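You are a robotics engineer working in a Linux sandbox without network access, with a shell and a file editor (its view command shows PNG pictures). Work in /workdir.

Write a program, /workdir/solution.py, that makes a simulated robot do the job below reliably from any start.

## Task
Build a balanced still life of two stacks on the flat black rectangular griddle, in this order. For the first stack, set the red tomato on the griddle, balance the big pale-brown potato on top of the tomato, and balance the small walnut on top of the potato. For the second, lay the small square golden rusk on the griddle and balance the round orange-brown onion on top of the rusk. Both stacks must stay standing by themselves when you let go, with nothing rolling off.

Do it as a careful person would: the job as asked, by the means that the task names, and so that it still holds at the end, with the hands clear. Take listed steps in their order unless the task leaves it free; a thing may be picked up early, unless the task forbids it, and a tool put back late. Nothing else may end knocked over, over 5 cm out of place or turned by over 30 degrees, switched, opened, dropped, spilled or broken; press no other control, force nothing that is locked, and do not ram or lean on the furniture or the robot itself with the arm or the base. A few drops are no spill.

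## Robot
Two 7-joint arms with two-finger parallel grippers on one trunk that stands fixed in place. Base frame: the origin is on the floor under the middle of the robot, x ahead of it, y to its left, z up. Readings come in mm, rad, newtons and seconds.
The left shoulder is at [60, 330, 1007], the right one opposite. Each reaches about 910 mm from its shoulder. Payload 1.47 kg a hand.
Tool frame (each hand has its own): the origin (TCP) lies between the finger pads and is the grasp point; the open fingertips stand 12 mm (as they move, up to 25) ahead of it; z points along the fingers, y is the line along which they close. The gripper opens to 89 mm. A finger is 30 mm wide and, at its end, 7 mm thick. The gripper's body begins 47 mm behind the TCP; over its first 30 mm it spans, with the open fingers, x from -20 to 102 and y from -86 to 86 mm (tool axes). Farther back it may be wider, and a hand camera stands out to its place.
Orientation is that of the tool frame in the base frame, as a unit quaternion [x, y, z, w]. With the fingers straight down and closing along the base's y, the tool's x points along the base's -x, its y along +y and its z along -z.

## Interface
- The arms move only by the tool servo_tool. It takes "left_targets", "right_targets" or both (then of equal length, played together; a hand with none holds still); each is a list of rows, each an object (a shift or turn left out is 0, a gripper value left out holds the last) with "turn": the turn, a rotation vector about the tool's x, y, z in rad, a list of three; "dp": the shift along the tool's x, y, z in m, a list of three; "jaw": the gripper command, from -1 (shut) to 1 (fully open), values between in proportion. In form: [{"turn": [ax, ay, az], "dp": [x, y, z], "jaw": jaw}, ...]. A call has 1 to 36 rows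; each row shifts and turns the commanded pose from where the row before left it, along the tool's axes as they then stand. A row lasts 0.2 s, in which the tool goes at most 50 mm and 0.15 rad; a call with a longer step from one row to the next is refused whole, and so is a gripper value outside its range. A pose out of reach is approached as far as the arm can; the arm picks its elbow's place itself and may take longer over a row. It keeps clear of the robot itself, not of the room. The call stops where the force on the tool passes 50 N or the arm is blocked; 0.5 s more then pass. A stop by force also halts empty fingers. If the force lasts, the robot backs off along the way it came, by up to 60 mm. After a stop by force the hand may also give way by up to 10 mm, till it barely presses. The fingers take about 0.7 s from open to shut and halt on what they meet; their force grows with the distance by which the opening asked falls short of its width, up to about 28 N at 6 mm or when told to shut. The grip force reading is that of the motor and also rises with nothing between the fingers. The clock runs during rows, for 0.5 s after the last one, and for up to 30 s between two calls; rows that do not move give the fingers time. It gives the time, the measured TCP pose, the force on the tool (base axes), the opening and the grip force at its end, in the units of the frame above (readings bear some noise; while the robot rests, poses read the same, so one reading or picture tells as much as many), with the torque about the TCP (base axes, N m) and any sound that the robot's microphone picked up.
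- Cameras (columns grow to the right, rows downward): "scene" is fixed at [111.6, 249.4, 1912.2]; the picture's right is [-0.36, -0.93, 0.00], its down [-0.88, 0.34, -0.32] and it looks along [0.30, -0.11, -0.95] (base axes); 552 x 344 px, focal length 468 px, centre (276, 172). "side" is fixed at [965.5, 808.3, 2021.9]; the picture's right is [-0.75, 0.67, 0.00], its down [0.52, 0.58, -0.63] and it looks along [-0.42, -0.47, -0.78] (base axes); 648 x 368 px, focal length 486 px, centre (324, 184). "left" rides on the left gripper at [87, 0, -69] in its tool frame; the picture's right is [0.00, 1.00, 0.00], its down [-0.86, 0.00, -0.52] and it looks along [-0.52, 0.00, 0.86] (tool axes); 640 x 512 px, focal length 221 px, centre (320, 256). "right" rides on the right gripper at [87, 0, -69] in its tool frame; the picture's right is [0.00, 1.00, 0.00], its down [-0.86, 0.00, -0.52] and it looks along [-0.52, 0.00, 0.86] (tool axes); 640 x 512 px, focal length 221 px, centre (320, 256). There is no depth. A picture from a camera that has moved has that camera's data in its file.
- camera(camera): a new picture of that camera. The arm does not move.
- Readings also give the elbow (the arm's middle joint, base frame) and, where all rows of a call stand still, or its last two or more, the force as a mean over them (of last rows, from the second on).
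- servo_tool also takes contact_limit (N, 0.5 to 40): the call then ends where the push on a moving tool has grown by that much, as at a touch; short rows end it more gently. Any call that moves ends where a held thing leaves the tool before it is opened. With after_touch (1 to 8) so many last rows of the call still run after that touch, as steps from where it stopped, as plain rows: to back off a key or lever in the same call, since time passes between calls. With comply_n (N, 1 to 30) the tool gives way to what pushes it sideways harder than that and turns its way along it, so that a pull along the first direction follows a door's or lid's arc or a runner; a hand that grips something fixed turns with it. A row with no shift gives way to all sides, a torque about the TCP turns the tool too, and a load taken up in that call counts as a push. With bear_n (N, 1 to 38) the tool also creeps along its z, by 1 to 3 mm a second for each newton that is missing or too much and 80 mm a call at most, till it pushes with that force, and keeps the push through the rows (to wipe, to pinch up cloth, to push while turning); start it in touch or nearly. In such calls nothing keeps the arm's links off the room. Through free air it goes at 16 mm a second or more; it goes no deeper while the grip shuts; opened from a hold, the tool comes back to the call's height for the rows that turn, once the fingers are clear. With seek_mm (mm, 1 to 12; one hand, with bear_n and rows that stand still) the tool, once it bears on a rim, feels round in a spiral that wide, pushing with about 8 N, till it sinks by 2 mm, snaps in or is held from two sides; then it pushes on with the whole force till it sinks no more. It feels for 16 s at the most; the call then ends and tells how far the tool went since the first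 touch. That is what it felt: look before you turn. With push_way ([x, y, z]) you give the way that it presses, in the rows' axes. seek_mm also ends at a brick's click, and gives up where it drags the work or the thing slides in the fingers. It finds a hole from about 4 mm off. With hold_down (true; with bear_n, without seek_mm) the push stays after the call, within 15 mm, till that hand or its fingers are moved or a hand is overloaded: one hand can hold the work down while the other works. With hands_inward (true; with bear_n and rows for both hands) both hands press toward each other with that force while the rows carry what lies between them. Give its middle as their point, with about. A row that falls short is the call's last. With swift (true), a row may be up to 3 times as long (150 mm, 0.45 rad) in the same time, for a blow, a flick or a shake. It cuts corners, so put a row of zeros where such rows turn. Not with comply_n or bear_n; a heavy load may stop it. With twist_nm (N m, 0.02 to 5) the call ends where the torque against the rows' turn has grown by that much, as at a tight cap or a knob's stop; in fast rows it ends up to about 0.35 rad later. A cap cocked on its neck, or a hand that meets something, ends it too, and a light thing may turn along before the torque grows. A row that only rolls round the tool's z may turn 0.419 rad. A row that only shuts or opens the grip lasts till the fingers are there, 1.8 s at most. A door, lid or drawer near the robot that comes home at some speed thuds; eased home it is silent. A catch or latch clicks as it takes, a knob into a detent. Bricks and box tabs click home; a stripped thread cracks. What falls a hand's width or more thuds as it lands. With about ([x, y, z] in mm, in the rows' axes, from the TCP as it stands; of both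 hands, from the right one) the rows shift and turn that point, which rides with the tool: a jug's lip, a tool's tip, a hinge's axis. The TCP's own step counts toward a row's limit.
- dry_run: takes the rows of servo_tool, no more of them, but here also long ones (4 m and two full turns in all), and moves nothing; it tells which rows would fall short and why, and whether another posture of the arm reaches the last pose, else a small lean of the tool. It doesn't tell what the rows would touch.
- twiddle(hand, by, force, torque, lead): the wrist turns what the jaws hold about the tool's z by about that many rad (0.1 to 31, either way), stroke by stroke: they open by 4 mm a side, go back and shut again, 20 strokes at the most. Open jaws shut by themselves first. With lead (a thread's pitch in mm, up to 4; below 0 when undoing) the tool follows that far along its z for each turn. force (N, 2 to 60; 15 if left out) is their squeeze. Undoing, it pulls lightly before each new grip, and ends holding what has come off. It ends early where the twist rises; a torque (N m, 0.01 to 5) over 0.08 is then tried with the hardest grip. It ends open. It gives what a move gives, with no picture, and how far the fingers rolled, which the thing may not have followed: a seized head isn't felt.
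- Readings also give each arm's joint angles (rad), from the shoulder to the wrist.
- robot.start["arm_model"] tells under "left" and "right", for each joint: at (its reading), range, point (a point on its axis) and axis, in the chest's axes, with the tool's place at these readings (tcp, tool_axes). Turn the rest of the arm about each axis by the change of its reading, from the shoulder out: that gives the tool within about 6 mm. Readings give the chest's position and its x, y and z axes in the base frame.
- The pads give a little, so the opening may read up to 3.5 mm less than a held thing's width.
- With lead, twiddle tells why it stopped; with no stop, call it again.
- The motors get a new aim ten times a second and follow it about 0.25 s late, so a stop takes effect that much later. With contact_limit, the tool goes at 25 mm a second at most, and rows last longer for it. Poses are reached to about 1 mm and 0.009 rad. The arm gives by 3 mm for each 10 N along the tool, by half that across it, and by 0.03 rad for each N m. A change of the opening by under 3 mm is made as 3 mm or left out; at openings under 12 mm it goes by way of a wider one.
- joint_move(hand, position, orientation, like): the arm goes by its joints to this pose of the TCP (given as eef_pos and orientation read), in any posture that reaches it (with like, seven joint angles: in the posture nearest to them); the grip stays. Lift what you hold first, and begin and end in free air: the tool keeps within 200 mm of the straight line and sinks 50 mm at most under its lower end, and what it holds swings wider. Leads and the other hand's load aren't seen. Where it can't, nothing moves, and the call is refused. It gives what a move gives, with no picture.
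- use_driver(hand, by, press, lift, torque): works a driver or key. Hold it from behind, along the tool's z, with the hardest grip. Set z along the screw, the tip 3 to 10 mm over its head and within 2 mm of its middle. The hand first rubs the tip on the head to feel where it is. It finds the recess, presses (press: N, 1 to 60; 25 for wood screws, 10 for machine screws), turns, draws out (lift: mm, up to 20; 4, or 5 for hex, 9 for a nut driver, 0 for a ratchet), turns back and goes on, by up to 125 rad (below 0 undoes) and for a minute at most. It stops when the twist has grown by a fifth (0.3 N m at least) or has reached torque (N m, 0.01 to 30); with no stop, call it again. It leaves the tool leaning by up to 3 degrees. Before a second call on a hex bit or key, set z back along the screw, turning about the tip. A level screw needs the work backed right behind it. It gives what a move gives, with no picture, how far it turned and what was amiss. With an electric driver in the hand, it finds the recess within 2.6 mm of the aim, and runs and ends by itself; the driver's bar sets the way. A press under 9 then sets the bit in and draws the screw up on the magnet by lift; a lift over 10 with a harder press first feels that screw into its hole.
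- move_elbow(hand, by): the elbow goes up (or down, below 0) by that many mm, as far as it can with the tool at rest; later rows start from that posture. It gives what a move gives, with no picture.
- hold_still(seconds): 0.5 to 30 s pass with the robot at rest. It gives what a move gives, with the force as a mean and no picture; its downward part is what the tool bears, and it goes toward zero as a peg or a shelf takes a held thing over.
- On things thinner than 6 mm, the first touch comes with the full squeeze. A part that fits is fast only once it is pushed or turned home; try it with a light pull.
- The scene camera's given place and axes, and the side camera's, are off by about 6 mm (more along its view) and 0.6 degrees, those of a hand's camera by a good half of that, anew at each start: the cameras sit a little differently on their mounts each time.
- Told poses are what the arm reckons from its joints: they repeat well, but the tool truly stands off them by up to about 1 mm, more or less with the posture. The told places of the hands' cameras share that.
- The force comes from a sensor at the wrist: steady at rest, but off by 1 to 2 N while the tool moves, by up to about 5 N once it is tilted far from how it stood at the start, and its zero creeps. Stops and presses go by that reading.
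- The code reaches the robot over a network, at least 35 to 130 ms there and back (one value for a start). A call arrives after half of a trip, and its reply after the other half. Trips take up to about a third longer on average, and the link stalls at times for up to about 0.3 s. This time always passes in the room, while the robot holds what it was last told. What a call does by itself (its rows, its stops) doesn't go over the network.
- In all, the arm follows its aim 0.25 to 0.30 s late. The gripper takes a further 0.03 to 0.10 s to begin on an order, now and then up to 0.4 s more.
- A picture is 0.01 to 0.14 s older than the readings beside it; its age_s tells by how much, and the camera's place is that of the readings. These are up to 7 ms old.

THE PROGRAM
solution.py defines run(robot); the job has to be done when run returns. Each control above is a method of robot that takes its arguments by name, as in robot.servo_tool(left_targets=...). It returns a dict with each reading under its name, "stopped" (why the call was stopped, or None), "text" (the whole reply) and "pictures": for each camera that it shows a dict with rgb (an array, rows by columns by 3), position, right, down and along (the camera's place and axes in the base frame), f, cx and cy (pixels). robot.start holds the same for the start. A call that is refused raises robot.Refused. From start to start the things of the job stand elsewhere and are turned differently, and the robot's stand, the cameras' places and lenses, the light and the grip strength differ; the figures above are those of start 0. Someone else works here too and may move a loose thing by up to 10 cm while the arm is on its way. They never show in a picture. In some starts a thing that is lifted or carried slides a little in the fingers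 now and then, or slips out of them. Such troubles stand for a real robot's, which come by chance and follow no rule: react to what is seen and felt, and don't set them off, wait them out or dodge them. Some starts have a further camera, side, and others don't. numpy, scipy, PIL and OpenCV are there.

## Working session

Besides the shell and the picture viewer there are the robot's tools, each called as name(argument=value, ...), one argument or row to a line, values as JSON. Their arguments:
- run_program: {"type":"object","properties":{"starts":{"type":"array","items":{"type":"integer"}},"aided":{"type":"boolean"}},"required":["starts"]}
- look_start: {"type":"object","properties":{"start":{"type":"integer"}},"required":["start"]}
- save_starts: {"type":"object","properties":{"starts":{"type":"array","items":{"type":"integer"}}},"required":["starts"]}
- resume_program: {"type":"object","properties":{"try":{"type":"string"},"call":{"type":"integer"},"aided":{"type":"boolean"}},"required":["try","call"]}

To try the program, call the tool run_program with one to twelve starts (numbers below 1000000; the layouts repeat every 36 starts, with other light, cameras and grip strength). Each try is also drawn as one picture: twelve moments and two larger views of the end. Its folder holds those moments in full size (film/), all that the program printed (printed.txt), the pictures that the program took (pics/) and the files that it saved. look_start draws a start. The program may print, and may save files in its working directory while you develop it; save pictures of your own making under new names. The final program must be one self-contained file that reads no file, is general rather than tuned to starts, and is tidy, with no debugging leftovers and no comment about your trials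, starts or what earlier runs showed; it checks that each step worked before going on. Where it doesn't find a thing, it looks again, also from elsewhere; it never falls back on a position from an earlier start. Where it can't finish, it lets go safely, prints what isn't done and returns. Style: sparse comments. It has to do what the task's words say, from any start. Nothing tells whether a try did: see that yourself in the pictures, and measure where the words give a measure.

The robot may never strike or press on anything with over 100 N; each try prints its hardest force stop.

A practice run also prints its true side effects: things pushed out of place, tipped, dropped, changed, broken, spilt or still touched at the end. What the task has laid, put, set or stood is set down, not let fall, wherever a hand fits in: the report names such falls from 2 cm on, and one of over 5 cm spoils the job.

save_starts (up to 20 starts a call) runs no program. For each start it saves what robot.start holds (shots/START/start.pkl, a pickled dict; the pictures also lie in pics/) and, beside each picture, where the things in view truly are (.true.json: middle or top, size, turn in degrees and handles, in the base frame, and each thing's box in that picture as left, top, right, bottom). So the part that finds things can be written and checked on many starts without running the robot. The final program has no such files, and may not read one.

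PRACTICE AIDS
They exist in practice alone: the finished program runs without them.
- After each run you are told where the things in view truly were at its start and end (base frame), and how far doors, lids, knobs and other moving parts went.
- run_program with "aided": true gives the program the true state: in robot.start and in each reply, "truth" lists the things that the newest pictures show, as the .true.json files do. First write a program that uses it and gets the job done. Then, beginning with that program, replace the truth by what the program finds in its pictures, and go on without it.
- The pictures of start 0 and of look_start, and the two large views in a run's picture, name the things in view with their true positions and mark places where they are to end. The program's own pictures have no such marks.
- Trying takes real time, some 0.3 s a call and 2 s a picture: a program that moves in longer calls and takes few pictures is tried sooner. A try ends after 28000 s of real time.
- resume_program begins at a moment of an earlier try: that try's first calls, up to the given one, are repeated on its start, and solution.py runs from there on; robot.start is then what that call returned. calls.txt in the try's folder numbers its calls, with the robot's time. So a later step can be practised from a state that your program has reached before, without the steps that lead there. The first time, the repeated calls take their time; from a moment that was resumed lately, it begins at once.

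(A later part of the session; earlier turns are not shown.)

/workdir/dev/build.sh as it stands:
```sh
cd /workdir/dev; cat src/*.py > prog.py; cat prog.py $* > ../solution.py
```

```bash
cd /workdir/dev; cat src/a_head.py src/c_arm.py
```

```text
"""Builds two balanced stacks on the griddle: tomato, potato, walnut; then rusk, onion.

Lengths are in mm and angles in rad. A frame is a place with a rotation matrix.
"""
from contextlib import suppress
from dataclasses import dataclass, field, replace
from functools import lru_cache
from itertools import combinations, product

import cv2
import numpy as np
from scipy import ndimage
from scipy.spatial import ConvexHull
from scipy.spatial.transform import Rotation

UP = np.array([0.0, 0.0, 1.0])
CORNERS = np.array(list(np.ndindex(2, 2, 2)))
FINGERS_DOWN = np.diag([1.0, -1.0, -1.0])
CAMERA_IN_TOOL = np.array([87.0, 0.0, -69.0])
FULL_GAP = 88.8
LENS_SPREAD = np.array([2.5, 2.5, 3.0, 0.007, 0.007, 0.007, 0.3])
LOOSE = (15.0, 15.0, 15.0, 0.15, 0.15, 0.15)
SPIN_LIMIT = 2.45
WRIST_REACH = (215.0, 628.0)
GRIP_TILTS = (-0.6, -0.3, 0.0, 0.25, 0.45, 0.6, 0.75, 0.9)
ROUGH_ROLLS = (0.0, -0.4, 0.4)
ROUGH_HOLDS = ((0.0, 0.0), (0.0, 6.0), (8.0, 3.0), (-8.0, 3.0))
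GRIDDLE = np.array([420.0, 200.0, 22.0])
GRIDDLE_FLOOR = 4.0
MARGIN = 2.5
TRIES = 12


class Setback(Exception):
    """A step did not work out; the job goes on from a fresh look."""


TROUBLES = (Setback, ValueError, LookupError, cv2.error)


# ---------------------------------------------------------------- geometry

def unit(v):
    return v / np.linalg.norm(v, axis=-1, keepdims=True)


def wrap(angle):
    return (angle + np.pi) % (2 * np.pi) - np.pi


def heading(v):
    return np.arctan2(v[1], v[0])


def level(angle):
    return np.array([np.cos(angle), np.sin(angle), 0.0])


def directions(count):
    z = 1 - (2 * np.arange(count) + 1) / count
    angle = np.arange(count) * np.pi * (3 - np.sqrt(5))
    return np.c_[np.sqrt(1 - z ** 2) * np.cos(angle), np.sqrt(1 - z ** 2) * np.sin(angle), z]


def turned(vector):
    return cv2.Rodrigues(np.asarray(vector, float))[0]


def yawed(angle):
    return turned(UP * angle)


def turn_of(rot):
    return Rotation.from_matrix(rot).as_rotvec()


def angle_between(a, b):
    return np.arccos(np.clip(a @ b, -1, 1))


def swing(a, b):
    """Rotation vector of the shortest turn from direction a to direction b."""
    axis = np.cross(a, b)
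    sine = np.linalg.norm(axis)
    return axis / sine * np.arctan2(sine, a @ b) if sine > 1e-9 else np.zeros(3)


def tool_axes(yaw, tilt=0.0):
    """Camera side toward yaw; a positive tilt points the fingers that way, camera on top."""
    return yawed(yaw) @ turned([0, -tilt, 0]) @ FINGERS_DOWN


def fingertip(gap):
    """How far the fingertips stand ahead of the TCP; they swing on 55 mm links."""
    return np.sqrt(55.0 ** 2 - (gap / 2 - 9.0) ** 2) - 30.0


@dataclass
class Frame:
    pos: np.ndarray = field(default_factory=lambda: np.zeros(3))
    rot: np.ndarray = field(default_factory=lambda: np.eye(3))

    def __matmul__(self, other):
        return Frame(self.pos + self.rot @ other.pos, self.rot @ other.rot)

    def inverse(self):
        return Frame(-self.rot.T @ self.pos, self.rot.T)

    def to_outer(self, points):
        return points @ self.rot.T + self.pos

    def to_inner(self, points):
        return (points - self.pos) @ self.rot

    def shifted(self, by):
        return Frame(self.pos + by, self.rot)

    def at_height(self, z):
        return Frame(np.r_[self.pos[:2], z], self.rot)

    def moved(self, x=0.0, z=0.0):
        return self.shifted(self.rot @ [x, 0.0, z])

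    def nudged(self, step):
        return Frame(self.pos + step[:3], turned(step[3:]) @ self.rot)

    def apart(self, other):
        return np.linalg.norm(self.pos - other.pos), np.linalg.norm(turn_of(self.rot.T @ other.rot))

    @property
    def yaw(self):
        return heading(turned(swing(self.rot[:, 2], UP)) @ self.rot[:, 0])


# ---------------------------------------------------------------- arms

class Arm:
    """One arm: its kinematics, its moves and its camera."""

    def __init__(self, robot, side):
        self.robot, self.side, self.reply = robot, side, robot.start
        model = robot.start["arm_model"][side]
        chest = Frame(np.array(robot.start["chest position"]), np.array(robot.start["chest axes"]).T)
        self.zero, self.limits = np.array(model["at"]), np.array(model["range"])
        self.pivots = chest.to_outer(np.array(model["point"]))
        self.axes = unit(np.array(model["axis"]) @ chest.rot.T)
        self.tool_at_zero = Frame(chest.to_outer(np.array(model["tcp"])), self.tool.rot)
        self.shoulder = self.pivots[0]
        self.roll_sign = -np.sign(self.axes[6] @ self.tool.rot[:, 2])
        self.aim = self.tool
        self.lens_error = np.zeros(7)

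    def reading(self, name):
        return np.array(self.reply[f"{self.side}_{name}"], float)

    @property
    def tool(self):
        return Frame(self.reading("eef_pos"), Rotation.from_quat(self.reading("orientation")).as_matrix())

    @property
    def gap(self):
        return float(self.reading("finger_gap"))

    @property
    def gripping(self):
        return self.reading("gripper_force") > 1.5 and self.gap > 12

    @property
    def twisted(self):
        return abs(self.reading("joint angles") - self.posture(self.tool))[4:6].max() > 1.2

    def forward(self, joints):
        moved, pivots, axes = Frame(), [], []
        for pivot, axis, angle in zip(self.pivots, self.axes, joints - self.zero):
            pivots.append(moved.to_outer(pivot))
            axes.append(moved.rot @ axis)
            rot = turned(axis * angle)
            moved = moved @ Frame(pivot - rot @ pivot, rot)
        return moved @ self.tool_at_zero, np.array(pivots), np.array(axes)

    def bearing(self, pos):
        return heading(pos - self.shoulder)

    def split(self, frame):
        """The tool's lean from the vertical, and its spin away from 'camera outward'."""
        lean = swing(-UP, frame.rot[:, 2])
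        return lean, wrap(heading(turned(-lean) @ frame.rot[:, 0]) - self.bearing(frame.pos))

    def wrist(self, frame):
        """Where the wrist joint stands for that tool frame, near enough for planning."""
        axis = frame.rot[:, 2]
        flange = frame.pos - 247.0 * axis
        out = level(self.bearing(flange)) + 0.3 * UP * np.linalg.norm(axis[:2])
        return flange - 76.0 * unit(out - axis * (out @ axis))

    def strain(self, frame):
        """How awkward that tool frame is for the arm; infinite where it is out of reach."""
        wrist = self.wrist(frame)
        length = np.linalg.norm(wrist - self.shoulder)
        lean, spin = self.split(frame)
        radius = min(np.linalg.norm((frame.moved(z=z).pos - self.shoulder)[:2]) for z in (0, -247))
        margin = min(length - WRIST_REACH[0], WRIST_REACH[1] - length, radius - 175)
        if margin < 0 or abs(spin) > SPIN_LIMIT:
            return np.inf
        # With the hand nearly in line with the forearm, the wrist is apt to flip over.
        forearm = unit(wrist - self.elbow(wrist))
        straight = max(0.0, 0.42 - frame.rot[:, 2] @ unit(forearm * forearm[2] - UP))
        return 0.2 * spin ** 2 + 1.5 * np.linalg.norm(lean) + max(0.0, 1 - margin / 30) + 100 * straight ** 2

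    def reaches(self, frame):
        return self.strain(frame) < np.inf

    def within_reach(self, frame):
        """The frame, drawn in or pushed out on its level till the arm can take it."""
        out = level(self.bearing(frame.pos))
        shifted = (frame.shifted(out * by) for by in sorted(range(-300, 200, 10), key=abs))
        return next(filter(self.reaches, shifted), frame)

    def elbow(self, wrist):
        span = wrist - self.shoulder
        length = np.linalg.norm(span)
        along = np.clip((298.0 ** 2 - 351.0 ** 2 + length ** 2) / (2 * length), -298, 298)
        way = span / length
        return self.shoulder + along * way + np.sqrt(298.0 ** 2 - along ** 2) * unit(UP - way * way[2])

    def posture(self, frame):
        """Joint angles for that tool frame with the elbow straight up."""
        joints = np.array([self.axes[0, 2] * self.bearing(frame.pos), 0, 0, 1.5, 0, 1.5,
                           self.roll_sign * self.split(frame)[1]])
        free = [0, 1, 3, 4, 5, 6]
        for _ in range(30):
            tool, pivots, axes = self.forward(joints)
            miss = np.r_[(frame.pos - tool.pos) / 300, turn_of(frame.rot @ tool.rot.T)]
            slope = np.c_[np.cross(axes, tool.pos - pivots) / 300, axes].T[:, free]
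            joints[free] += np.clip(np.linalg.solve(slope.T @ slope + 1e-3 * np.eye(6), slope.T @ miss), -0.3, 0.3)
        return np.clip(joints, *self.limits.T)

    def between(self, start, goal, shares, spin=None):
        """Frames on the straight way, the spin staying inside the last joint's range."""
        (lean0, spin0), (lean1, spin1) = self.split(start), self.split(goal)
        if spin is not None:
            spin0 = spin + wrap(spin0 - spin)
        frames = []
        for s in shares:
            pos = start.pos + s * (goal.pos - start.pos)
            yaw = self.bearing(pos) + spin0 + s * (spin1 - spin0)
            frames.append(Frame(pos, turned(lean0 + s * (lean1 - lean0)) @ tool_axes(yaw)))
        return frames

    def take(self, reply):
        self.reply = reply
        offset, angle = self.aim.apart(self.tool)
        if reply["stopped"] or offset > 2.5 or angle > 0.02:
            self.aim = self.tool
        return not reply["stopped"]

    def play(self, rows, **options):
        for first in range(0, len(rows), 36):
            reply = self.robot.servo_tool(**{f"{self.side}_targets": rows[first:first + 36]}, **options)
            if reply["stopped"]:
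                break
        return self.take(reply)

    def move(self, goal, step=45.0, gap=None, rest=1, **options):
        """An eased straight move; tells whether the tool arrived."""
        spin = self.roll_sign * self.reading("joint angles")[6]
        probe = [self.aim] + self.between(self.aim, goal, np.linspace(0, 1, 9)[1:], spin)
        length, angle = np.sum([a.apart(b) for a, b in zip(probe, probe[1:])], axis=0)
        count = max(1, int(np.ceil(1.3 * max(length / step, angle / min(0.13, step / 200)))))
        while True:
            t = np.arange(1, count + 1) / count
            frames = [self.aim] + self.between(self.aim, goal, t - np.sin(2 * np.pi * t) * 0.04, spin)
            steps = [a.inverse() @ b for a, b in zip(frames, frames[1:])]
            if all(s.apart(Frame())[0] < 49 and s.apart(Frame())[1] < 0.147 for s in steps):
                break
            count += 1
        rows = [{"dp": (s.pos / 1000).tolist(), "turn": turn_of(s.rot).tolist()} for s in steps]
        if gap is not None:
            rows[0]["jaw"] = self.jaw(gap)
        self.aim = goal
        unhindered = self.play(rows + [{}] * rest, **options)
        offset, angle = goal.apart(self.tool)
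        return unhindered and offset < 4 and angle < 0.04

    def sink(self, by, place):
        """A short step down that also steers the tool over that place; gives the mean upward force after it."""
        step = np.r_[0.7 * np.clip(place - self.tool.pos, -3, 3)[:2], -by]
        self.aim = self.aim.shifted(step)
        self.play([{"dp": (step @ self.aim.rot / 1000).tolist()}] + [{}] * 3)
        return self.reply.get(f"{self.side}_mean force", self.reading("contact_force"))[2]

    def move_by_joints(self, goal):
        """Also brings the elbow up and the last joint away from its ends."""
        with suppress(self.robot.Refused):
            self.take(self.robot.joint_move(
                hand=self.side, position=goal.pos.tolist(), like=self.posture(goal).tolist(),
                orientation=Rotation.from_matrix(goal.rot).as_quat().tolist()))
        return goal.apart(self.tool)[0] < 10 or self.move(goal)

    def rise(self, height):
        """Straight up, or else by a swing about the shoulder, which any posture allows."""
        self.move(self.within_reach(self.aim.at_height(height)), 30)
        if self.tool.pos[2] < height - 40:
            span = self.aim.pos - self.shoulder
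            angle = min(0.5, (height - self.tool.pos[2]) / np.linalg.norm(span[:2]))
            rot = turned(unit(np.cross(span, UP)) * angle)
            self.move(Frame(self.shoulder + rot @ span, rot @ self.aim.rot), 30)
        return self.tool.pos[2] > height - 40

    def raise_elbow(self):
        """The servo lets the elbow drift sideways and down; this brings it back on top."""
        wrist = self.forward(self.reading("joint angles"))[1][5]
        sag = self.elbow(wrist)[2] - self.reading("elbow")[2]
        if sag > 15:
            with suppress(self.robot.Refused):
                self.take(self.robot.move_elbow(hand=self.side, by=float(sag)))

    @staticmethod
    def jaw(gap):
        return float(np.clip(2 * gap / FULL_GAP - 1, -1, 1))

    def set_gap(self, gap, step=3.2):
        count = max(1, int(abs(gap - self.gap) / step))
        gaps = np.linspace(self.gap, gap, count + 1)[1:]
        self.play([{"jaw": self.jaw(g)} for g in gaps] + [{}] * 3)

    def look(self):
        return View(self.robot.camera(camera=self.side)["pictures"][self.side], self)
```

```bash
cd /workdir/dev; cat src/h_plan.py; cut -c1-160 src/b_things.py | head -130
```

```text
# ---------------------------------------------------------------- planning

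@dataclass
class Grip:
    rot: np.ndarray        # the tool's axes
    hold: tuple            # how far off the middle along the tool's x, and how much shallower than usual
    spare: float           # how much wider than the thing the fingers open
    underside: np.ndarray = None

    def on(self, thing, frame, ground):
        """The tool frame for this grip, the width between the pads, and how much wider the thing is beyond."""
        rot = self.rot
        body = frame.to_outer(np.vstack([thing.shape, thing.skin]))
        lowest = ground + 4.0 + abs(rot[2, :2]) @ [15.5, (np.ptp(body @ rot[:, 1]) + self.spare) / 2 + 7]
        centre = frame.to_outer(thing.mass_centre) + self.hold[0] * rot[:, 0]
        # Slanting fingers take a low thing nearer their lower edge, so that the tips get past its middle.
        lack = max(0.0, lowest - 5.0 * rot[2, 2] - centre[2])
        if abs(rot[2, 0]) > 0.1 and not self.hold[0]:
            centre += np.clip(lack / rot[2, 0], -6, 6) * rot[:, 0]
        local = (body - centre) @ rot
        band = local[abs(local[:, 0]) < 15]
        past = min((centre[2] - lowest) / -rot[2, 2], max(9.0, 0.2 * thing.width) - self.hold[1])
        between = np.append(band[band[:, 2] < past - 1, 1], 0.0)
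        width = np.ptp(between)
        tool = Frame(centre + rot @ [0, between.min() + width / 2, past - fingertip(width)], rot)
        return tool, width, np.ptp(band[:, 1]) - width


def resting_frame(load, point, normal, yaw):
    """The load's frame when it rests on that flat with its centre of mass right above the point."""
    thing = load.thing
    rot = turned(swing(UP, normal)) @ yawed(yaw) @ turned(swing(load.underside, -UP))
    height = -((thing.shape - thing.mass_centre) @ rot.T @ normal).min() / normal[2]
    return Frame(point + UP * height - rot @ thing.mass_centre, rot)


def staging(tool):
    """Beside and above the tool frame, so that the camera sees past the load."""
    return tool.shifted(35.0 * UP - 55.0 * level(heading(tool.rot[:, 0])))


def cheapest(options, extra_cost, limit=np.inf):
    """The best of (cost, option) pairs; the slow extra cost is worked out only where it can matter."""
    best = None
    for cost, option in sorted(options, key=lambda pair: pair[0]):
        if cost >= limit:
            break
        cost += extra_cost(option, limit - cost)
        if cost < limit:
            limit, best = cost, option
    return (np.inf if best is None else limit), best


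class Planner:
    """Chooses grips, places, ways and points of view."""

    def __init__(self, room):
        self.room, self.arm, self.failed, self.tilted = room, room.arm, [], []

    def strain(self, tool):
        tried = sum(distance < 90 and angle < 0.3 for distance, angle in map(tool.apart, self.failed))
        return self.arm.strain(tool) + 4.0 * tried

    def crowding(self, tools, gap, points, margin=MARGIN):
        if not all(map(self.arm.reaches, tools)):
            return np.inf
        least = min(self.room.clearance(tool, gap, points) for tool in tools)
        return (max(0.0, 24 - least) / 8) ** 2 if least > margin else np.inf

    def free_spot(self, thing, remote=False):
        """A flat on the griddle far from its rim and from everything else; handy, or else out of the way."""
        grid = np.array(list(product(range(-150, 151, 10), range(-40, 41, 10), [GRIDDLE_FLOOR])))
        spots = self.room.griddle.to_outer(grid)
        reach, leeway = (750, 90) if remote else (350, 170)
        cost = (np.maximum(abs(grid[:, 0]) - 110, 0) / 20) ** 2 + (grid[:, 1] / 30) ** 2
        cost += ((np.linalg.norm(spots - self.arm.shoulder, axis=1) - reach) / leeway) ** 2
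        neighbours = [(track.frame.pos[None], 175 if self.room.on_griddle(track.frame.pos) else 130)
                      for other, track in self.room.tracks.items() if other is not thing]
        for points, berth in neighbours + [(self.room.tall, 130)]:
            distance = np.linalg.norm(spots[:, None, :2] - points[:, :2], axis=2).min(1, initial=berth)
            cost += ((berth - distance) / 30) ** 2 + (np.maximum(berth - distance - 85, 0) / 5) ** 2
        return spots[cost.argmin()], UP

    def goal_cost(self, thing, goal, on_base):
        """A top on a base should be level; a slope below should let the next thing be held from either side."""
        if not thing.seats or thing.lean(goal) > 0.3:
            return 0.0
        slope = thing.top(goal)[1] * [1, 1, 0]
        if on_base:
            return (np.linalg.norm(slope) / 0.06) ** 2
        return (slope @ level(self.arm.bearing(goal.pos) - 0.5) / 0.1) ** 2

    def best_yaw(self, load, flat, base, start, limit=np.inf):
        """The cost and the turn with which to set the load down on that flat."""
        hand = box_corners(hand_boxes(load.gap + 12))
        points, options = self.room.obstacles(load.thing, base), []
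        for yaw in np.arange(24) * np.pi / 12:
            goal = resting_frame(load, *flat, yaw)
            tool = goal @ load.grip.inverse()
            if tool.to_outer(hand)[..., 2].min() > flat[0][2] + (-3.0 if base else 1.5):
                cost = self.strain(tool) + self.goal_cost(load.thing, goal, base) + 0.15 * start.apart(tool)[1]
                options.append((cost, (yaw, tool)))
            elif not base:
                break

        def extra_cost(option, _):
            tool = option[1]
            return self.crowding([tool, tool.moved(z=-70), staging(tool)], load.gap + 16, points)

        cost, best = cheapest(options, extra_cost, limit)
        return cost, best and best[0]

    def futile(self, thing, down, underside):
        """How often the thing has been turned at least that far that way, and has rolled back."""
        ways = [way for other, old, way in self.tilted if other is thing and old @ down > 0.97]
        turn = angle_between(down, underside)
        return sum(turn + angle_between(underside, way) < angle_between(down, way) + 0.15 for way in ways)

    def grasp(self, thing, flat, base, rough=False, margin=MARGIN):
        """A grip from which the thing can also be set down well, or None.

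        A rough grip may be wide, askew or off centre, and may turn the thing only part of the way onto a foot.
        """
        frame, points = self.room.tracks[thing].frame, self.room.obstacles(thing)
        body, ground = frame.to_outer(thing.shape), self.room.ground(frame.pos)
        yaws = np.radians(np.arange(360))
        widths = np.array([np.ptp(body @ level(yaw + np.pi / 2)) for yaw in yaws])
        narrower = np.minimum(np.roll(widths, 6), np.roll(widths, -6))
        twisting = (widths - narrower).clip(0) + (widths - widths.min()) / 8
        styles = product(ROUGH_ROLLS, ROUGH_HOLDS, [11]) if rough else product([0], [(0, 0)], [16, 10])
        options = []
        for (roll, *style), k, tilt in product(styles, (widths.argmin() + np.arange(0, 360, 10)) % 360, GRIP_TILTS):
            grip = Grip(tool_axes(yaws[k], tilt) @ turned([roll, 0, 0]), *style)
            tool, width, bulge = grip.on(thing, frame, ground)
            if bulge < 1.2 and width < (FULL_GAP - 10 if rough else widths.min() + 11):
                cost = self.strain(tool) + 2 * twisting[k] + (16 - grip.spare) / 4 + np.hypot(*grip.hold) / 4
                options.append((cost + 2 * abs(roll), (grip, tool, width)))
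        turns = [(left * (12 + 24 * self.futile(thing, -frame.rot[2], way)), way)
                 for left, way in thing.undersides(frame, rough)]

        def extra_cost(option, limit):
            grip, tool, width = option
            cost = self.crowding([tool.moved(z=z) for z in (0, -35, -75)], width + grip.spare, points, margin)

            def landing_cost(underside, left):
                load = Load(thing, tool.inverse() @ frame, underside, width)
                return self.best_yaw(load, flat, base, tool, left)[0]

            landing, grip.underside = cheapest(turns, landing_cost, limit - cost) if cost < limit else (0.0, None)
            return cost + landing

        best = cheapest(options, extra_cost)[1]
        if best and rough:
            self.tilted.append((thing, -frame.rot[2], best[0].underside))
        return best and best[0]

    def lift(self, load):
        """Where to lift the load to: straight up, or aslant if something hangs over it."""
        start, points = self.arm.aim, self.room.obstacles()
        ways = [(0.0, 30 * UP), (0.5, 30 * start.rot[:, 2] / start.rot[2, 2])]
        ways += [(1.0, 30 * UP + 25 * level(k * np.pi / 4)) for k in range(8)]

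        def extra_cost(way, _):
            tools = [start.shifted(share * way) for share in (0.25, 0.5, 0.75, 1.0)]
            lacks = [max(0.0, 12 - self.room.clearance(tool, load.gap, points, load)) for tool in tools]
            return np.sum(np.square(lacks)) / 30 + 9 * (not self.arm.reaches(tools[-1]))

        return start.shifted(cheapest(ways, extra_cost)[1])

    def route(self, goal, gap, load):
        """A low way to the goal that keeps clear, or at least does not close in on anything."""
        points, start = self.room.obstacles(), self.arm.aim
        ends = [(end.pos, self.room.clearance(end, gap, points, load) - 1) for end in (start, goal)]
        low, high = sorted([start.pos[2], goal.pos[2]])
        options = [((high - low) / 2 if load else 0.0, [start, goal])]
        for height in np.arange(low + 10, self.room.floor + 400, 15):
            corners = [self.arm.within_reach(end.at_height(height)) for end in (start, goal) if height > end.pos[2]]
            if height > high:
                options.append((height - low, [start, *corners, goal]))
            elif start.pos[2] < height:
                for share in (0.0, 0.6, 0.85) if load else (0.0,):
                    via = [self.arm.between(start, goal, [share])[0].at_height(height)] if share else []
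                    mean = height - low + (1 - share) * (high - height) / 2 * bool(load)
                    options.append((mean + 5, [start, *corners, *filter(self.arm.reaches, via), goal]))
            elif height > high - 40:
                options.append((height - low, [start, *corners, goal]))

        def extra_cost(way, limit):
            cost = 0.0
            for a, b in zip(way, way[1:]):
                distance, angle = a.apart(b)
                for tool in self.arm.between(a, b, np.linspace(0, 1, int(distance / 18 + angle / 0.13) + 3)):
                    wanted = min(28, *(least + 0.15 * np.linalg.norm(tool.pos - pos) for pos, least in ends))
                    lack = (wanted - self.room.clearance(tool, gap, points, load)) / max(wanted, 4)
                    cost = max(cost, 12 * max(0.0, lack) ** 2 if lack < 0.7 else np.inf)
                    if cost >= limit:
                        return np.inf
            return cost

        best = cheapest([(height / (30 if load else 250), way) for height, way in options], extra_cost)[1]
        if best is None:
            raise Setback("there is no clear way")
        return best[1:]

    def vantage(self, thing, place, slant, earlier, load):
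        """A clear tool frame from which the place is seen at about that slant, and unlike before."""
        options, points = [], self.room.obstacles()
        outward = self.arm.bearing(place)
        for spin, tilt, down, right, distance in product(np.arange(-2, 2.1, 0.5), (-0.4, 0, 0.35, 0.65, 0.9),
                                                         (0.0,) if load else (0.0, 0.5), (-0.55, 0, 0.55), (165, 250)):
            rot = tool_axes(outward + spin, tilt)
            sight = rot @ unit(np.array([-down, right, 1.0]))
            tool = Frame(place - distance * sight - rot @ CAMERA_IN_TOOL, rot)
            if tool.pos[2] > self.room.floor + 90 + 15 * bool(load):
                cramped = max(0.0, 115 - (self.arm.wrist(tool) - self.arm.shoulder) @ level(outward))
                cost = (3 * abs(np.arccos(-sight[2]) - slant) + 0.2 * self.strain(tool) + distance / 120
                        + 0.3 * self.arm.aim.apart(tool)[1] + 0.3 * abs(right) + cramped / 25)
                for view in earlier:
                    cost += 1.5 * max(0.0, sight @ unit(place - view.eye)) ** 4 + np.sum(view.tool.rot * rot) / 6
                options.append((cost, tool))

        def extra_cost(tool, _):
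            if self.room.clearance(tool, FULL_GAP, points, load) < 28:
                return np.inf
            return 2.0 * self.room.hidden(thing, place, tool.to_outer(CAMERA_IN_TOOL))

        best = cheapest(options, extra_cost)[1]
        if best is None:
            raise Setback(f"there is no way to look at the {thing.name}")
        return best

    def overhead(self, place, height, least_tilt=0.0):
        """A tool frame high above the counter that has the place in its picture."""
        out = level(self.arm.bearing(place))
        place = place + out * max(0.0, 260 - (place - self.arm.shoulder) @ out)
        for tilt in np.arange(least_tilt, 0.95, 0.05):
            rot = tool_axes(heading(out), tilt)
            sight = rot @ unit(np.array([-0.1, 0, 1]))
            eye = place + sight * (place[2] - self.room.floor - height) / -sight[2]
            tool = Frame(eye - rot @ CAMERA_IN_TOOL, rot)
            if np.linalg.norm(self.arm.wrist(tool) - self.arm.shoulder) < WRIST_REACH[1]:
                break
        return self.arm.within_reach(tool)


# ---------------------------------------------------------------- the things

# Corners of each convex shape in 0.1 mm, as the thing rests on a level top; of the rusk, one eighth.
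SHAPES = {
    "tomato": """
        -115,-6,-210 -60,-102,-210 -49,132,-210 -113,-83,-208 -1,-136,-208 14,104,-207 -152,-36,-206 -113,94,-205
        -72,-152,-205 65,-106,-200 84,95,-198 50,152,-190 128,-53,-188 78,-163,-183 -118,-157,-182 -165,-101,-181
        -7,-201,-181 121,73,-179 -73,173,-178 -169,67,-164 -193,-37,-157 7,208,-155 -81,-205,-154 122,141,-151
        -117,183,-141 88,191,-136 158,-117,-133 -157,-171,-129 -156,149,-129 162,88,-127 111,-185,-122 181,-32,-121
        58,-222,-115 -70,227,-110 -14,-238,-110 -207,-108,-105 35,228,-99 135,170,-90 -213,38,-84 -86,-232,-79
        -191,126,-79 -148,-199,-76 -147,196,-72 173,117,-52 -190,-158,-50 84,216,-49 167,-161,-48 -102,228,-30
        -44,244,-26 209,-11,-22 44,-243,-10 10,238,-10 -134,-215,-3 105,-219,2 130,172,8 -143,201,8 -46,-247,15
        207,-105,25 -206,118,29 203,49,33 55,213,39 -169,174,50 -196,-145,62 217,-56,62 159,-175,63 -102,212,66
        -236,-51,73 171,96,74 -16,218,77 -225,45,82 94,170,84 213,-17,103 27,-224,108 -117,-197,110 133,122,114
        -33,-222,115 -199,93,124 56,168,127 197,-101,128 90,-197,128 -203,-96,149 178,28,150 -218,3,153 -108,156,154
        130,-158,159 -168,98,168 -44,-182,178 159,-95,182 -157,-108,182 -10,129,188 164,-38,193 -184,0,193
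        125,45,195 -88,98,201 -135,67,202 63,87,202 37,-146,213 75,28,224 96,-28,234 88,-79,234""",
    "potato": """
        207,-146,-245 -117,185,-245 272,-90,-241 -284,87,-240 -108,-205,-238 103,-214,-237 214,115,-235 -15,191,-234
        255,67,-232 -284,-6,-227 232,-174,-218 367,-12,-176 350,106,-175 -280,-184,-174 237,209,-168 -157,-279,-164
        -155,230,-162 -342,98,-158 -379,-5,-144 74,272,-124 365,-124,-109 388,112,-98 422,-3,-84 182,275,-83
        5,295,-82 -166,263,-81 308,210,-80 -307,-226,-79 -422,-5,-79 387,124,-79 -259,-253,-79 41,-289,-78
        -294,204,-76 205,-263,-75 312,-221,-74 -174,-294,-40 -301,-223,-27 180,242,22 -391,-5,25 -289,207,27
        414,-12,28 7,293,29 328,-230,33 -168,269,33 -363,-124,36 396,-133,37 -293,192,44 -278,-217,57 164,-274,58
        9,258,116 -149,231,119 -3,-275,123 376,-3,123 -320,-108,123 287,-203,126 375,-122,132 164,-262,136
        192,165,168 247,116,171 288,-87,178 -244,79,181 16,-224,183 -104,176,183 -196,-150,187 216,-143,196
        -264,-89,197 -280,-3,201 105,-183,205 -155,4,234 -135,-62,243""",
    "walnut": """
        88,75,-150 22,91,-147 51,-97,-145 121,-52,-143 -109,46,-135 -86,-81,-126 -129,-26,-120 1,-126,-113
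        77,-129,-105 168,0,-104 63,139,-97 137,89,-97 -155,56,-87 156,-76,-85 -55,139,-60 -82,-132,-57 -177,2,-51
        7,-156,-48 91,-144,-34 136,115,-30 -167,-53,-28 185,11,-27 134,-107,5 89,145,11 12,154,13 -139,104,16
        -133,-113,19 -69,-143,20 -182,20,23 161,-53,25 147,92,31 -160,-58,55 -111,-105,76 -50,129,78 73,124,78
        -117,85,79 133,13,99 130,-47,101 -4,-112,101 62,-99,103 -30,89,119 -116,-33,120 -55,7,148 48,13,149
        -21,-58,153""",
    "rusk": """
        226,99,40 143,179,42 202,156,53 155,158,94 201,115,96 142,98,120""",
    "onion": """
        -127,-62,-300 -26,-147,-300 -11,43,-296 -152,72,-289 -172,-149,-287 -216,-20,-278 -34,181,-272 115,5,-270
        -70,-216,-267 99,187,-246 -239,-149,-242 -144,207,-242 -16,-262,-240 -127,-252,-237 -267,-51,-232
        167,-158,-230 113,-225,-230 -244,101,-227 -215,-212,-214 24,278,-207 231,-43,-207 -278,-116,-194
        -54,294,-192 -151,261,-189 -18,-298,-188 -210,220,-182 -173,-258,-180 228,155,-178 -295,-13,-172
        -260,-175,-168 150,263,-167 94,-294,-164 243,-181,-158 180,-253,-157 -107,-293,-155 -287,86,-154
        -116,299,-152 -291,-89,-146 -256,182,-140 7,323,-140 -185,266,-135 -214,-231,-133 296,35,-128 111,307,-117
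        274,-186,-115 -75,321,-102 205,-262,-100 211,249,-100 15,-314,-99 -279,123,-94 -223,232,-85 278,163,-84
        -270,-129,-82 -150,291,-79 -196,-227,-72 -99,-287,-70 -292,1,-68 326,-74,-62 132,-294,-61 317,63,-60
        -14,325,-52 88,316,-51 292,-178,-40 -268,98,-39 -85,307,-38 -237,185,-37 188,270,-36 231,-240,-25
        271,185,-18 -157,261,-14 17,-288,-9 53,304,-2 329,-40,2 311,-127,9 153,266,19 127,-267,20 313,57,31
        -33,277,35 238,192,38 263,-180,41 314,-51,54 193,-216,59 294,66,67 280,-115,75 108,227,79 224,-143,102
        277,-43,102 205,120,110 246,8,121 -99,-56,290""",
}


@dataclass(eq=False)
class Thing:
    name: str
    hue: float
    hues: tuple
    saturation: float
    wobble: float          # how much its resting tilt varies
    feet: tuple            # directions in its own axes that point down when it rests firmly
    seats: tuple = ()      # for each foot, x and y of the flat that is then on top, and its normal
    base: "Thing" = None
    squeeze: float = 4.0   # how far under its width the fingers are told to close
    firm: float = 10.0     # grip force that is enough

    def __post_init__(self):
        self.shape = np.array(SHAPES[self.name].replace(",", " ").split(), float).reshape(-1, 3) / 10
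        if self.name == "rusk":
            self.shape = np.vstack([self.shape * signs for signs in 2 * CORNERS - 1])
        hull = ConvexHull(self.shape)
        self.faces = hull.equations
        wedges = self.shape[hull.simplices]
        self.mass_centre = np.average(wedges.sum(1) / 4, axis=0, weights=abs(np.linalg.det(wedges)))
        self.rest_height = -self.shape[:, 2].min()
        self.width = np.ptp(self.shape, axis=0) @ [0.4, 0.4, 0.2]
        self.skin = self.surface(np.zeros(3), directions(300))
        self.feet = unit(np.array(self.feet, float))

    def surface(self, inside, ways):
        """Where rays from a point inside leave the shape."""
        depth = -(self.faces[:, :3] @ inside + self.faces[:, 3])
        return inside + ways * (depth / np.maximum(ways @ self.faces[:, :3].T, 1e-9)).min(-1, keepdims=True)

    def distance(self, points):
        return (points @ self.faces[:, :3].T + self.faces[:, 3]).max(1)

    def foot(self, frame):
        return (self.feet @ frame.rot[2]).argmin()

    def lean(self, frame):
        return angle_between(self.feet, -frame.rot[2]).min()

    def undersides(self, frame, partial):
        """Directions in its own axes that could be made to point down, each with how far it is from a foot."""
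        down, lean = -frame.rot[2], self.lean(frame)
        if lean < 0.1 or not partial:
            return [(0.0, down if lean < 0.1 else self.feet[self.foot(frame)])]
        turns = [swing(down, foot) for foot in self.feet]
        ways = [turned(share * turn) @ down for turn in turns
                for share in np.linspace(0, 1, int(np.linalg.norm(turn) / 0.2) + 2)]
        return [(angle_between(self.feet, way).min(), way) for way in ways]

    def top(self, frame):
        """Point and normal of the flat that is uppermost in that frame."""
        x, y, normal = self.seats[self.foot(frame)]
        point = self.surface(np.array([x, y, 0.0]), UP * np.sign(normal[2]))
        return frame.to_outer(point), frame.rot @ unit(np.array(normal))


def make_things():
    """The things in the order in which they are set down."""
    tomato = Thing("tomato", 12.0, (-12, 20), 0.755, 0.01, (-UP,), ((-2.0, -1.4, (-0.16, 0.04, 1.0)),),
                   squeeze=2.6, firm=4.5)
    potato = Thing("potato", 36.3, (30, 46), 0.43, 0.02, (-UP,), ((6.0, -5.0, (0.18, -0.11, 0.98)),),
                   base=tomato, squeeze=8.5)
    walnut = Thing("walnut", 30.3, (22, 37), 0.47, 0.05, (-UP, (0.08, -0.84, 0.54)), base=potato)
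    rusk = Thing("rusk", 34.4, (29.5, 43), 0.56, 0.01, (-UP, UP), ((0.0, 0.0, UP), (0.0, 0.0, -UP)))
    onion = Thing("onion", 24.5, (17, 30), 0.6, 0.07, (-UP, (0.17, -0.06, -0.98)), base=rusk, squeeze=8.5)
    return [tomato, potato, walnut, rusk, onion]
```

```bash
cd /workdir/dev; cp -r src src_041; sh build.sh; python -c "import ast;ast.parse(open('/workdir/solution.py').read());print('ok')"; wc /workdir/solution.py; tail -12 /workdir/solution.py; grep -n "open(\|pickle\|imwrite\|truth" /workdir/solution.py; python - <<'E'
done=[219,225,229,231,236,238,245,251,260,272,294,335,357,397,433,474]
print(sorted(d%36 for d in done))
print([l for l in range(36) if l not in {d%36 for d in done}])
E
```

```text
ok
 1751  9462 85026 /workdir/solution.py
        except (*TROUBLES, robot.Refused) as setback:
            print(f"Setback: {setback}")
    return False


def run(robot):
    job = Job(robot)
    if attempt(robot, job.explore):
        attempt(robot, job.work)
        attempt(robot, job.withdraw)
    undone = [thing.name for thing in job.things if not (job.room and job.stands(thing))]
    print("Not in place: " + ", ".join(undone) if undone else "Both stacks stand.")
[1, 1, 3, 6, 6, 8, 9, 11, 13, 15, 20, 20, 22, 29, 33, 35]
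[0, 2, 4, 5, 7, 10, 12, 14, 16, 17, 18, 19, 21, 23, 24, 25, 26, 27, 28, 30, 31, 32, 34]
```

run_program(
  starts=[504,542,580,617,655,694,732,770],
)

```text
start 504: the program ran to its end; ended at 490 s after 303 calls; force stops 0; side effects: none; picture: runs/042_start504/film.png
truly, at the start (base frame, mm): tomato middle [261.0, 201.0, 911.0], turned -36.0 degrees; iron griddle middle [539.0, 156.0, 901.0], turned 4.0 degrees; potato middle [264.0, 102.0, 914.0], turned 80.0 degrees; walnut middle [269.0, 299.0, 905.0], turned 0.0 degrees; hard rusk middle [686.0, 367.0, 902.0], turned -159.0 degrees; onion middle [784.0, 319.0, 920.0], turned 9.0 degrees; roaster lid middle [380.0, 470.0, 1005.0], turned -160.0 degrees; oval roaster middle [380.0, 470.0, 923.0], turned -160.0 degrees
truly, at the end (base frame, mm): tomato middle [430.0, 148.0, 915.0], turned 45.0 degrees; iron griddle middle [539.0, 156.0, 901.0], turned 4.0 degrees; potato middle [428.0, 144.0, 960.0], turned 60.0 degrees; walnut middle [433.0, 145.0, 997.0], turned 30.0 degrees; hard rusk middle [599.0, 158.0, 906.0], turned 120.0 degrees; onion middle [598.0, 157.0, 948.0], turned 0.0 degrees; roaster lid middle [380.0, 470.0, 1005.0], turned -160.0 degrees; oval roaster middle [380.0, 470.0, 923.0], turned -160.0 degrees
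truly, parts that move: cooker igniter button slides from 0 (shut) to 5 (open) mm: -0 at the start, -0 to -0 on the way, -0 at the end; front left ring knob turns from 0 (shut) to 180 (open) degrees: -0 at the start, -0 to -0 on the way, -0 at the end; back left ring knob turns from 0 (shut) to 180 (open) degrees: -0 at the start, -0 to -0 on the way, -0 at the end; back right ring knob turns from 0 (shut) to 180 (open) degrees: -0 at the start, -0 to -0 on the way, -0 at the end
Both stacks stand.

start 542: the program ran to its end; ended at 530 s after 340 calls; force stops 0; side effects: none; picture: runs/042_start542/film.png
truly, at the start (base frame, mm): tomato middle [349.0, 278.0, 911.0], turned 3.0 degrees; iron griddle middle [600.0, 293.0, 901.0], turned 0.0 degrees; potato middle [319.0, 188.0, 914.0], turned 48.0 degrees; walnut middle [319.0, 393.0, 905.0], turned 0.0 degrees; hard rusk middle [722.0, 447.0, 902.0], turned -67.0 degrees; onion middle [838.0, 443.0, 920.0], turned 101.0 degrees; roaster lid middle [430.0, 563.0, 1005.0], turned -160.0 degrees; oval roaster middle [430.0, 563.0, 923.0], turned -160.0 degrees
truly, at the end (base frame, mm): tomato middle [493.0, 295.0, 915.0], turned 58.0 degrees; iron griddle middle [600.0, 293.0, 901.0], turned 0.0 degrees; potato middle [490.0, 293.0, 960.0], turned 75.0 degrees; walnut middle [494.0, 294.0, 997.0], turned 2.0 degrees; hard rusk middle [661.0, 291.0, 906.0], turned -75.0 degrees; onion middle [660.0, 291.0, 948.0], turned 75.0 degrees; roaster lid middle [430.0, 563.0, 1005.0], turned -160.0 degrees
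truly, parts that move: cooker igniter button slides from 0 (shut) to 5 (open) mm: -0 at the start, -0 to -0 on the way, -0 at the end; front left ring knob turns from 0 (shut) to 180 (open) degrees: -0 at the start, -0 to -0 on the way, -0 at the end; back left ring knob turns from 0 (shut) to 180 (open) degrees: -0 at the start, -0 to -0 on the way, -0 at the end
Setback: the walnut is no longer where it was
Both stacks stand.

start 580: the program ran to its end; ended at 478 s after 295 calls; force stops 0; side effects: none; picture: runs/042_start580/film.png
truly, at the start (base frame, mm): tomato middle [308.0, 192.0, 911.0], turned 101.0 degrees; iron griddle middle [600.0, 210.0, 901.0], turned 0.0 degrees; potato middle [329.0, 121.0, 914.0], turned 0.0 degrees; walnut middle [319.0, 310.0, 905.0], turned 0.0 degrees; hard rusk middle [748.0, 362.0, 902.0], turned -60.0 degrees; onion middle [841.0, 372.0, 920.0], turned 163.0 degrees; roaster lid middle [430.0, 480.0, 1005.0], turned -160.0 degrees; oval roaster middle [430.0, 480.0, 923.0], turned -160.0 degrees
truly, at the end (base frame, mm): tomato middle [489.0, 208.0, 915.0], turned -121.0 degrees; iron griddle middle [600.0, 210.0, 901.0], turned 0.0 degrees; potato middle [493.0, 211.0, 960.0], turned -105.0 degrees; walnut middle [487.0, 208.0, 997.0], turned 91.0 degrees; hard rusk middle [659.0, 208.0, 906.0], turned -76.0 degrees; onion middle [658.0, 206.0, 948.0], turned 150.0 degrees; roaster lid middle [430.0, 480.0, 1005.0], turned -160.0 degrees; oval roaster middle [430.0, 480.0, 923.0], turned -160.0 degrees
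truly, parts that move: cooker igniter button slides from 0 (shut) to 5 (open) mm: -0 at the start, -0 to -0 on the way, -0 at the end; front left ring knob turns from 0 (shut) to 180 (open) degrees: -0 at the start, -0 to -0 on the way, -0 at the end; back left ring knob turns from 0 (shut) to 180 (open) degrees: -0 at the start, -0 to -0 on the way, -0 at the end
Both stacks stand.

start 617: the program ran to its end; ended at 581 s after 332 calls; force stops 0; side effects: none; picture: runs/042_start617/film.png
truly, at the start (base frame, mm): tomato middle [242.0, 194.0, 911.0], turned 0.0 degrees; iron griddle middle [550.0, 188.0, 901.0], turned 0.0 degrees; potato middle [260.0, 112.0, 914.0], turned -95.0 degrees; walnut middle [269.0, 288.0, 905.0], turned 0.0 degrees; hard rusk middle [643.0, 327.0, 902.0], turned -31.0 degrees; onion middle [831.0, 316.0, 920.0], turned 68.0 degrees; roaster lid middle [382.0, 467.0, 1005.0], turned -162.0 degrees; oval roaster middle [382.0, 466.0, 923.0], turned -161.0 degrees; oven knob middle [629.0, -360.0, 745.0], turned to -0.0 degrees (shut 0.0, open 210.0); front right ring knob middle [629.0, -285.0, 745.0], turned to -0.0 degrees (shut 0.0, open 180.0); back right ring knob middle [629.0, -210.0, 745.0], turned to -0.0 degrees (shut 0.0, open 180.0); back left ring knob middle [629.0, -135.0, 745.0], turned to -0.0 degrees (shut 0.0, open 180.0); front left ring knob middle [629.0, -60.0, 745.0], turned to -0.0 degrees (shut 0.0, open 180.0)
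truly, at the end (base frame, mm): tomato middle [440.0, 187.0, 915.0], turned 44.0 degrees; iron griddle middle [550.0, 188.0, 901.0], turned 0.0 degrees; potato middle [438.0, 185.0, 960.0], turned 60.0 degrees; walnut middle [442.0, 186.0, 997.0], turned 2.0 degrees; hard rusk middle [609.0, 186.0, 906.0], turned 60.0 degrees; onion middle [609.0, 185.0, 948.0], turned 61.0 degrees; roaster lid middle [382.0, 467.0, 1005.0], turned -162.0 degrees; oval roaster middle [382.0, 466.0, 923.0], turned -161.0 degrees
truly, parts that move: oven knob turns from 0 (shut) to 210 (open) degrees: -0 at the start, -0 to -0 on the way, -0 at the end; front right ring knob turns from 0 (shut) to 180 (open) degrees: -0 at the start, -0 to -0 on the way, -0 at the end; back right ring knob turns from 0 (shut) to 180 (open) degrees: -0 at the start, -0 to -0 on the way, -0 at the end; back left ring knob turns from 0 (shut) to 180 (open) degrees: -0 at the start, -0 to -0 on the way, -0 at the end; front left ring knob turns from 0 (shut) to 180 (open) degrees: -0 at the start, -0 to -0 on the way, -0 at the end; cooker igniter button slides from 0 (shut) to 5 (open) mm: -0 at the start, -0 to -0 on the way, -0 at the end
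Setback: the walnut is no longer where it was
Both stacks stand.

start 655: the program ran to its end; ended at 554 s after 330 calls; force stops 0; side effects: none; picture: runs/042_start655/film.png
truly, at the start (base frame, mm): tomato middle [252.0, 181.0, 911.0], turned -167.0 degrees; iron griddle middle [550.0, 176.0, 901.0], turned 0.0 degrees; potato middle [279.0, 87.0, 914.0], turned 0.0 degrees; walnut middle [269.0, 276.0, 905.0], turned 0.0 degrees; hard rusk middle [697.0, 325.0, 902.0], turned 17.0 degrees; onion middle [817.0, 347.0, 920.0], turned -168.0 degrees; roaster lid middle [405.0, 476.0, 1003.0], turned -147.0 degrees; oven knob middle [629.0, -360.0, 745.0], turned to -0.0 degrees (shut 0.0, open 210.0); front right ring knob middle [629.0, -285.0, 745.0], turned to -0.0 degrees (shut 0.0, open 180.0); oval roaster middle [395.0, 460.0, 923.0], turned -155.0 degrees; back right ring knob middle [629.0, -210.0, 745.0], turned to -0.0 degrees (shut 0.0, open 180.0); back left ring knob middle [629.0, -135.0, 745.0], turned to -0.0 degrees (shut 0.0, open 180.0); front left ring knob middle [629.0, -60.0, 745.0], turned to -0.0 degrees (shut 0.0, open 180.0)
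truly, at the end (base frame, mm): tomato middle [440.0, 172.0, 915.0], turned -120.0 degrees; iron griddle middle [550.0, 176.0, 901.0], turned 0.0 degrees; potato middle [442.0, 175.0, 960.0], turned -104.0 degrees; walnut middle [436.0, 172.0, 997.0], turned -13.0 degrees; hard rusk middle [610.0, 174.0, 906.0], turned 45.0 degrees; onion middle [611.0, 174.0, 948.0], turned -180.0 degrees; roaster lid middle [405.0, 476.0, 1003.0], turned -147.0 degrees; oval roaster middle [395.0, 460.0, 923.0], turned -155.0 degrees
truly, parts that move: oven knob turns from 0 (shut) to 210 (open) degrees: -0 at the start, -0 to -0 on the way, -0 at the end; front right ring knob turns from 0 (shut) to 180 (open) degrees: -0 at the start, -0 to -0 on the way, -0 at the end; back right ring knob turns from 0 (shut) to 180 (open) degrees: -0 at the start, -0 to -0 on the way, -0 at the end; back left ring knob turns from 0 (shut) to 180 (open) degrees: -0 at the start, -0 to -0 on the way, -0 at the end; front left ring knob turns from 0 (shut) to 180 (open) degrees: -0 at the start, -0 to -0 on the way, -0 at the end; cooker igniter button slides from 0 (shut) to 5 (open) mm: -0 at the start, -0 to -0 on the way, -0 at the end
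Setback: the walnut is no longer where it was
Both stacks stand.

start 694: the program ran to its end; ended at 555 s after 336 calls; force stops 0; side effects: none; picture: runs/042_start694/film.png
truly, at the start (base frame, mm): tomato middle [299.0, 226.0, 911.0], turned -89.0 degrees; iron griddle middle [573.0, 149.0, 901.0], turned 0.0 degrees; potato middle [251.0, 141.0, 914.0], turned 91.0 degrees; walnut middle [269.0, 310.0, 905.0], turned 0.0 degrees; hard rusk middle [695.0, 322.0, 902.0], turned -163.0 degrees; onion middle [806.0, 372.0, 920.0], turned -22.0 degrees; roaster lid middle [380.0, 480.0, 1005.0], turned -160.0 degrees; oval roaster middle [380.0, 480.0, 923.0], turned -160.0 degrees; stock pot middle [705.0, 570.0, 975.0], turned 10.0 degrees
truly, at the end (base frame, mm): tomato middle [462.0, 145.0, 915.0], turned -139.0 degrees; iron griddle middle [573.0, 149.0, 901.0], turned 1.0 degrees; potato middle [465.0, 149.0, 960.0], turned -120.0 degrees; walnut middle [459.0, 147.0, 997.0], turned 63.0 degrees; hard rusk middle [630.0, 149.0, 906.0], turned -137.0 degrees; onion middle [629.0, 150.0, 948.0], turned -92.0 degrees; roaster lid middle [380.0, 480.0, 1005.0], turned -160.0 degrees; oval roaster middle [380.0, 480.0, 923.0], turned -160.0 degrees
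truly, parts that move: cooker igniter button slides from 0 (shut) to 5 (open) mm: -0 at the start, -0 to -0 on the way, -0 at the end; front left ring knob turns from 0 (shut) to 180 (open) degrees: -0 at the start, -0 to -0 on the way, -0 at the end; back left ring knob turns from 0 (shut) to 180 (open) degrees: -0 at the start, -0 to -0 on the way, -0 at the end; back right ring knob turns from 0 (shut) to 180 (open) degrees: -0 at the start, -0 to -0 on the way, -0 at the end
Setback: the rusk is no longer where it was
Both stacks stand.

start 732: the simulator could not run this start; take another

start 770: the program ran to its end; ended at 484 s after 300 calls; force stops 0; side effects: none; picture: runs/042_start770/film.png
truly, at the start (base frame, mm): tomato middle [332.0, 217.0, 911.0], turned 137.0 degrees; iron griddle middle [600.0, 230.0, 901.0], turned 0.0 degrees; potato middle [329.0, 141.0, 914.0], turned 0.0 degrees; walnut middle [319.0, 330.0, 905.0], turned 0.0 degrees; hard rusk middle [745.0, 399.0, 902.0], turned 57.0 degrees; onion middle [877.0, 362.0, 920.0], turned 62.0 degrees; roaster lid middle [430.0, 500.0, 1005.0], turned -160.0 degrees; oval roaster middle [430.0, 500.0, 923.0], turned -160.0 degrees
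truly, at the end (base frame, mm): tomato middle [490.0, 229.0, 915.0], turned 62.0 degrees; iron griddle middle [600.0, 230.0, 901.0], turned 0.0 degrees; potato middle [490.0, 223.0, 960.0], turned 76.0 degrees; walnut middle [496.0, 225.0, 997.0], turned 46.0 degrees; hard rusk middle [668.0, 227.0, 906.0], turned 45.0 degrees; onion middle [666.0, 228.0, 948.0], turned 2.0 degrees; roaster lid middle [430.0, 500.0, 1005.0], turned -160.0 degrees; oval roaster middle [430.0, 500.0, 923.0], turned -160.0 degrees
truly, parts that move: cooker igniter button slides from 0 (shut) to 5 (open) mm: -0 at the start, -0 to -0 on the way, -0 at the end; front left ring knob turns from 0 (shut) to 180 (open) degrees: -0 at the start, -0 to -0 on the way, -0 at the end; back left ring knob turns from 0 (shut) to 180 (open) degrees: -0 at the start, -0 to -0 on the way, -0 at the end; back right ring knob turns from 0 (shut) to 180 (open) degrees: -0 at the start, -0 to -0 on the way, -0 at the end
Both stacks stand.
```

```bash
cd /workdir/dev; cmp prog.py ../solution.py && echo "final build in place"; ls /workdir/runs | tail -8
```

```text
final build in place
041_start474
042_start504
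042_start542
042_start580
042_start617
042_start655
042_start694
042_start770
```

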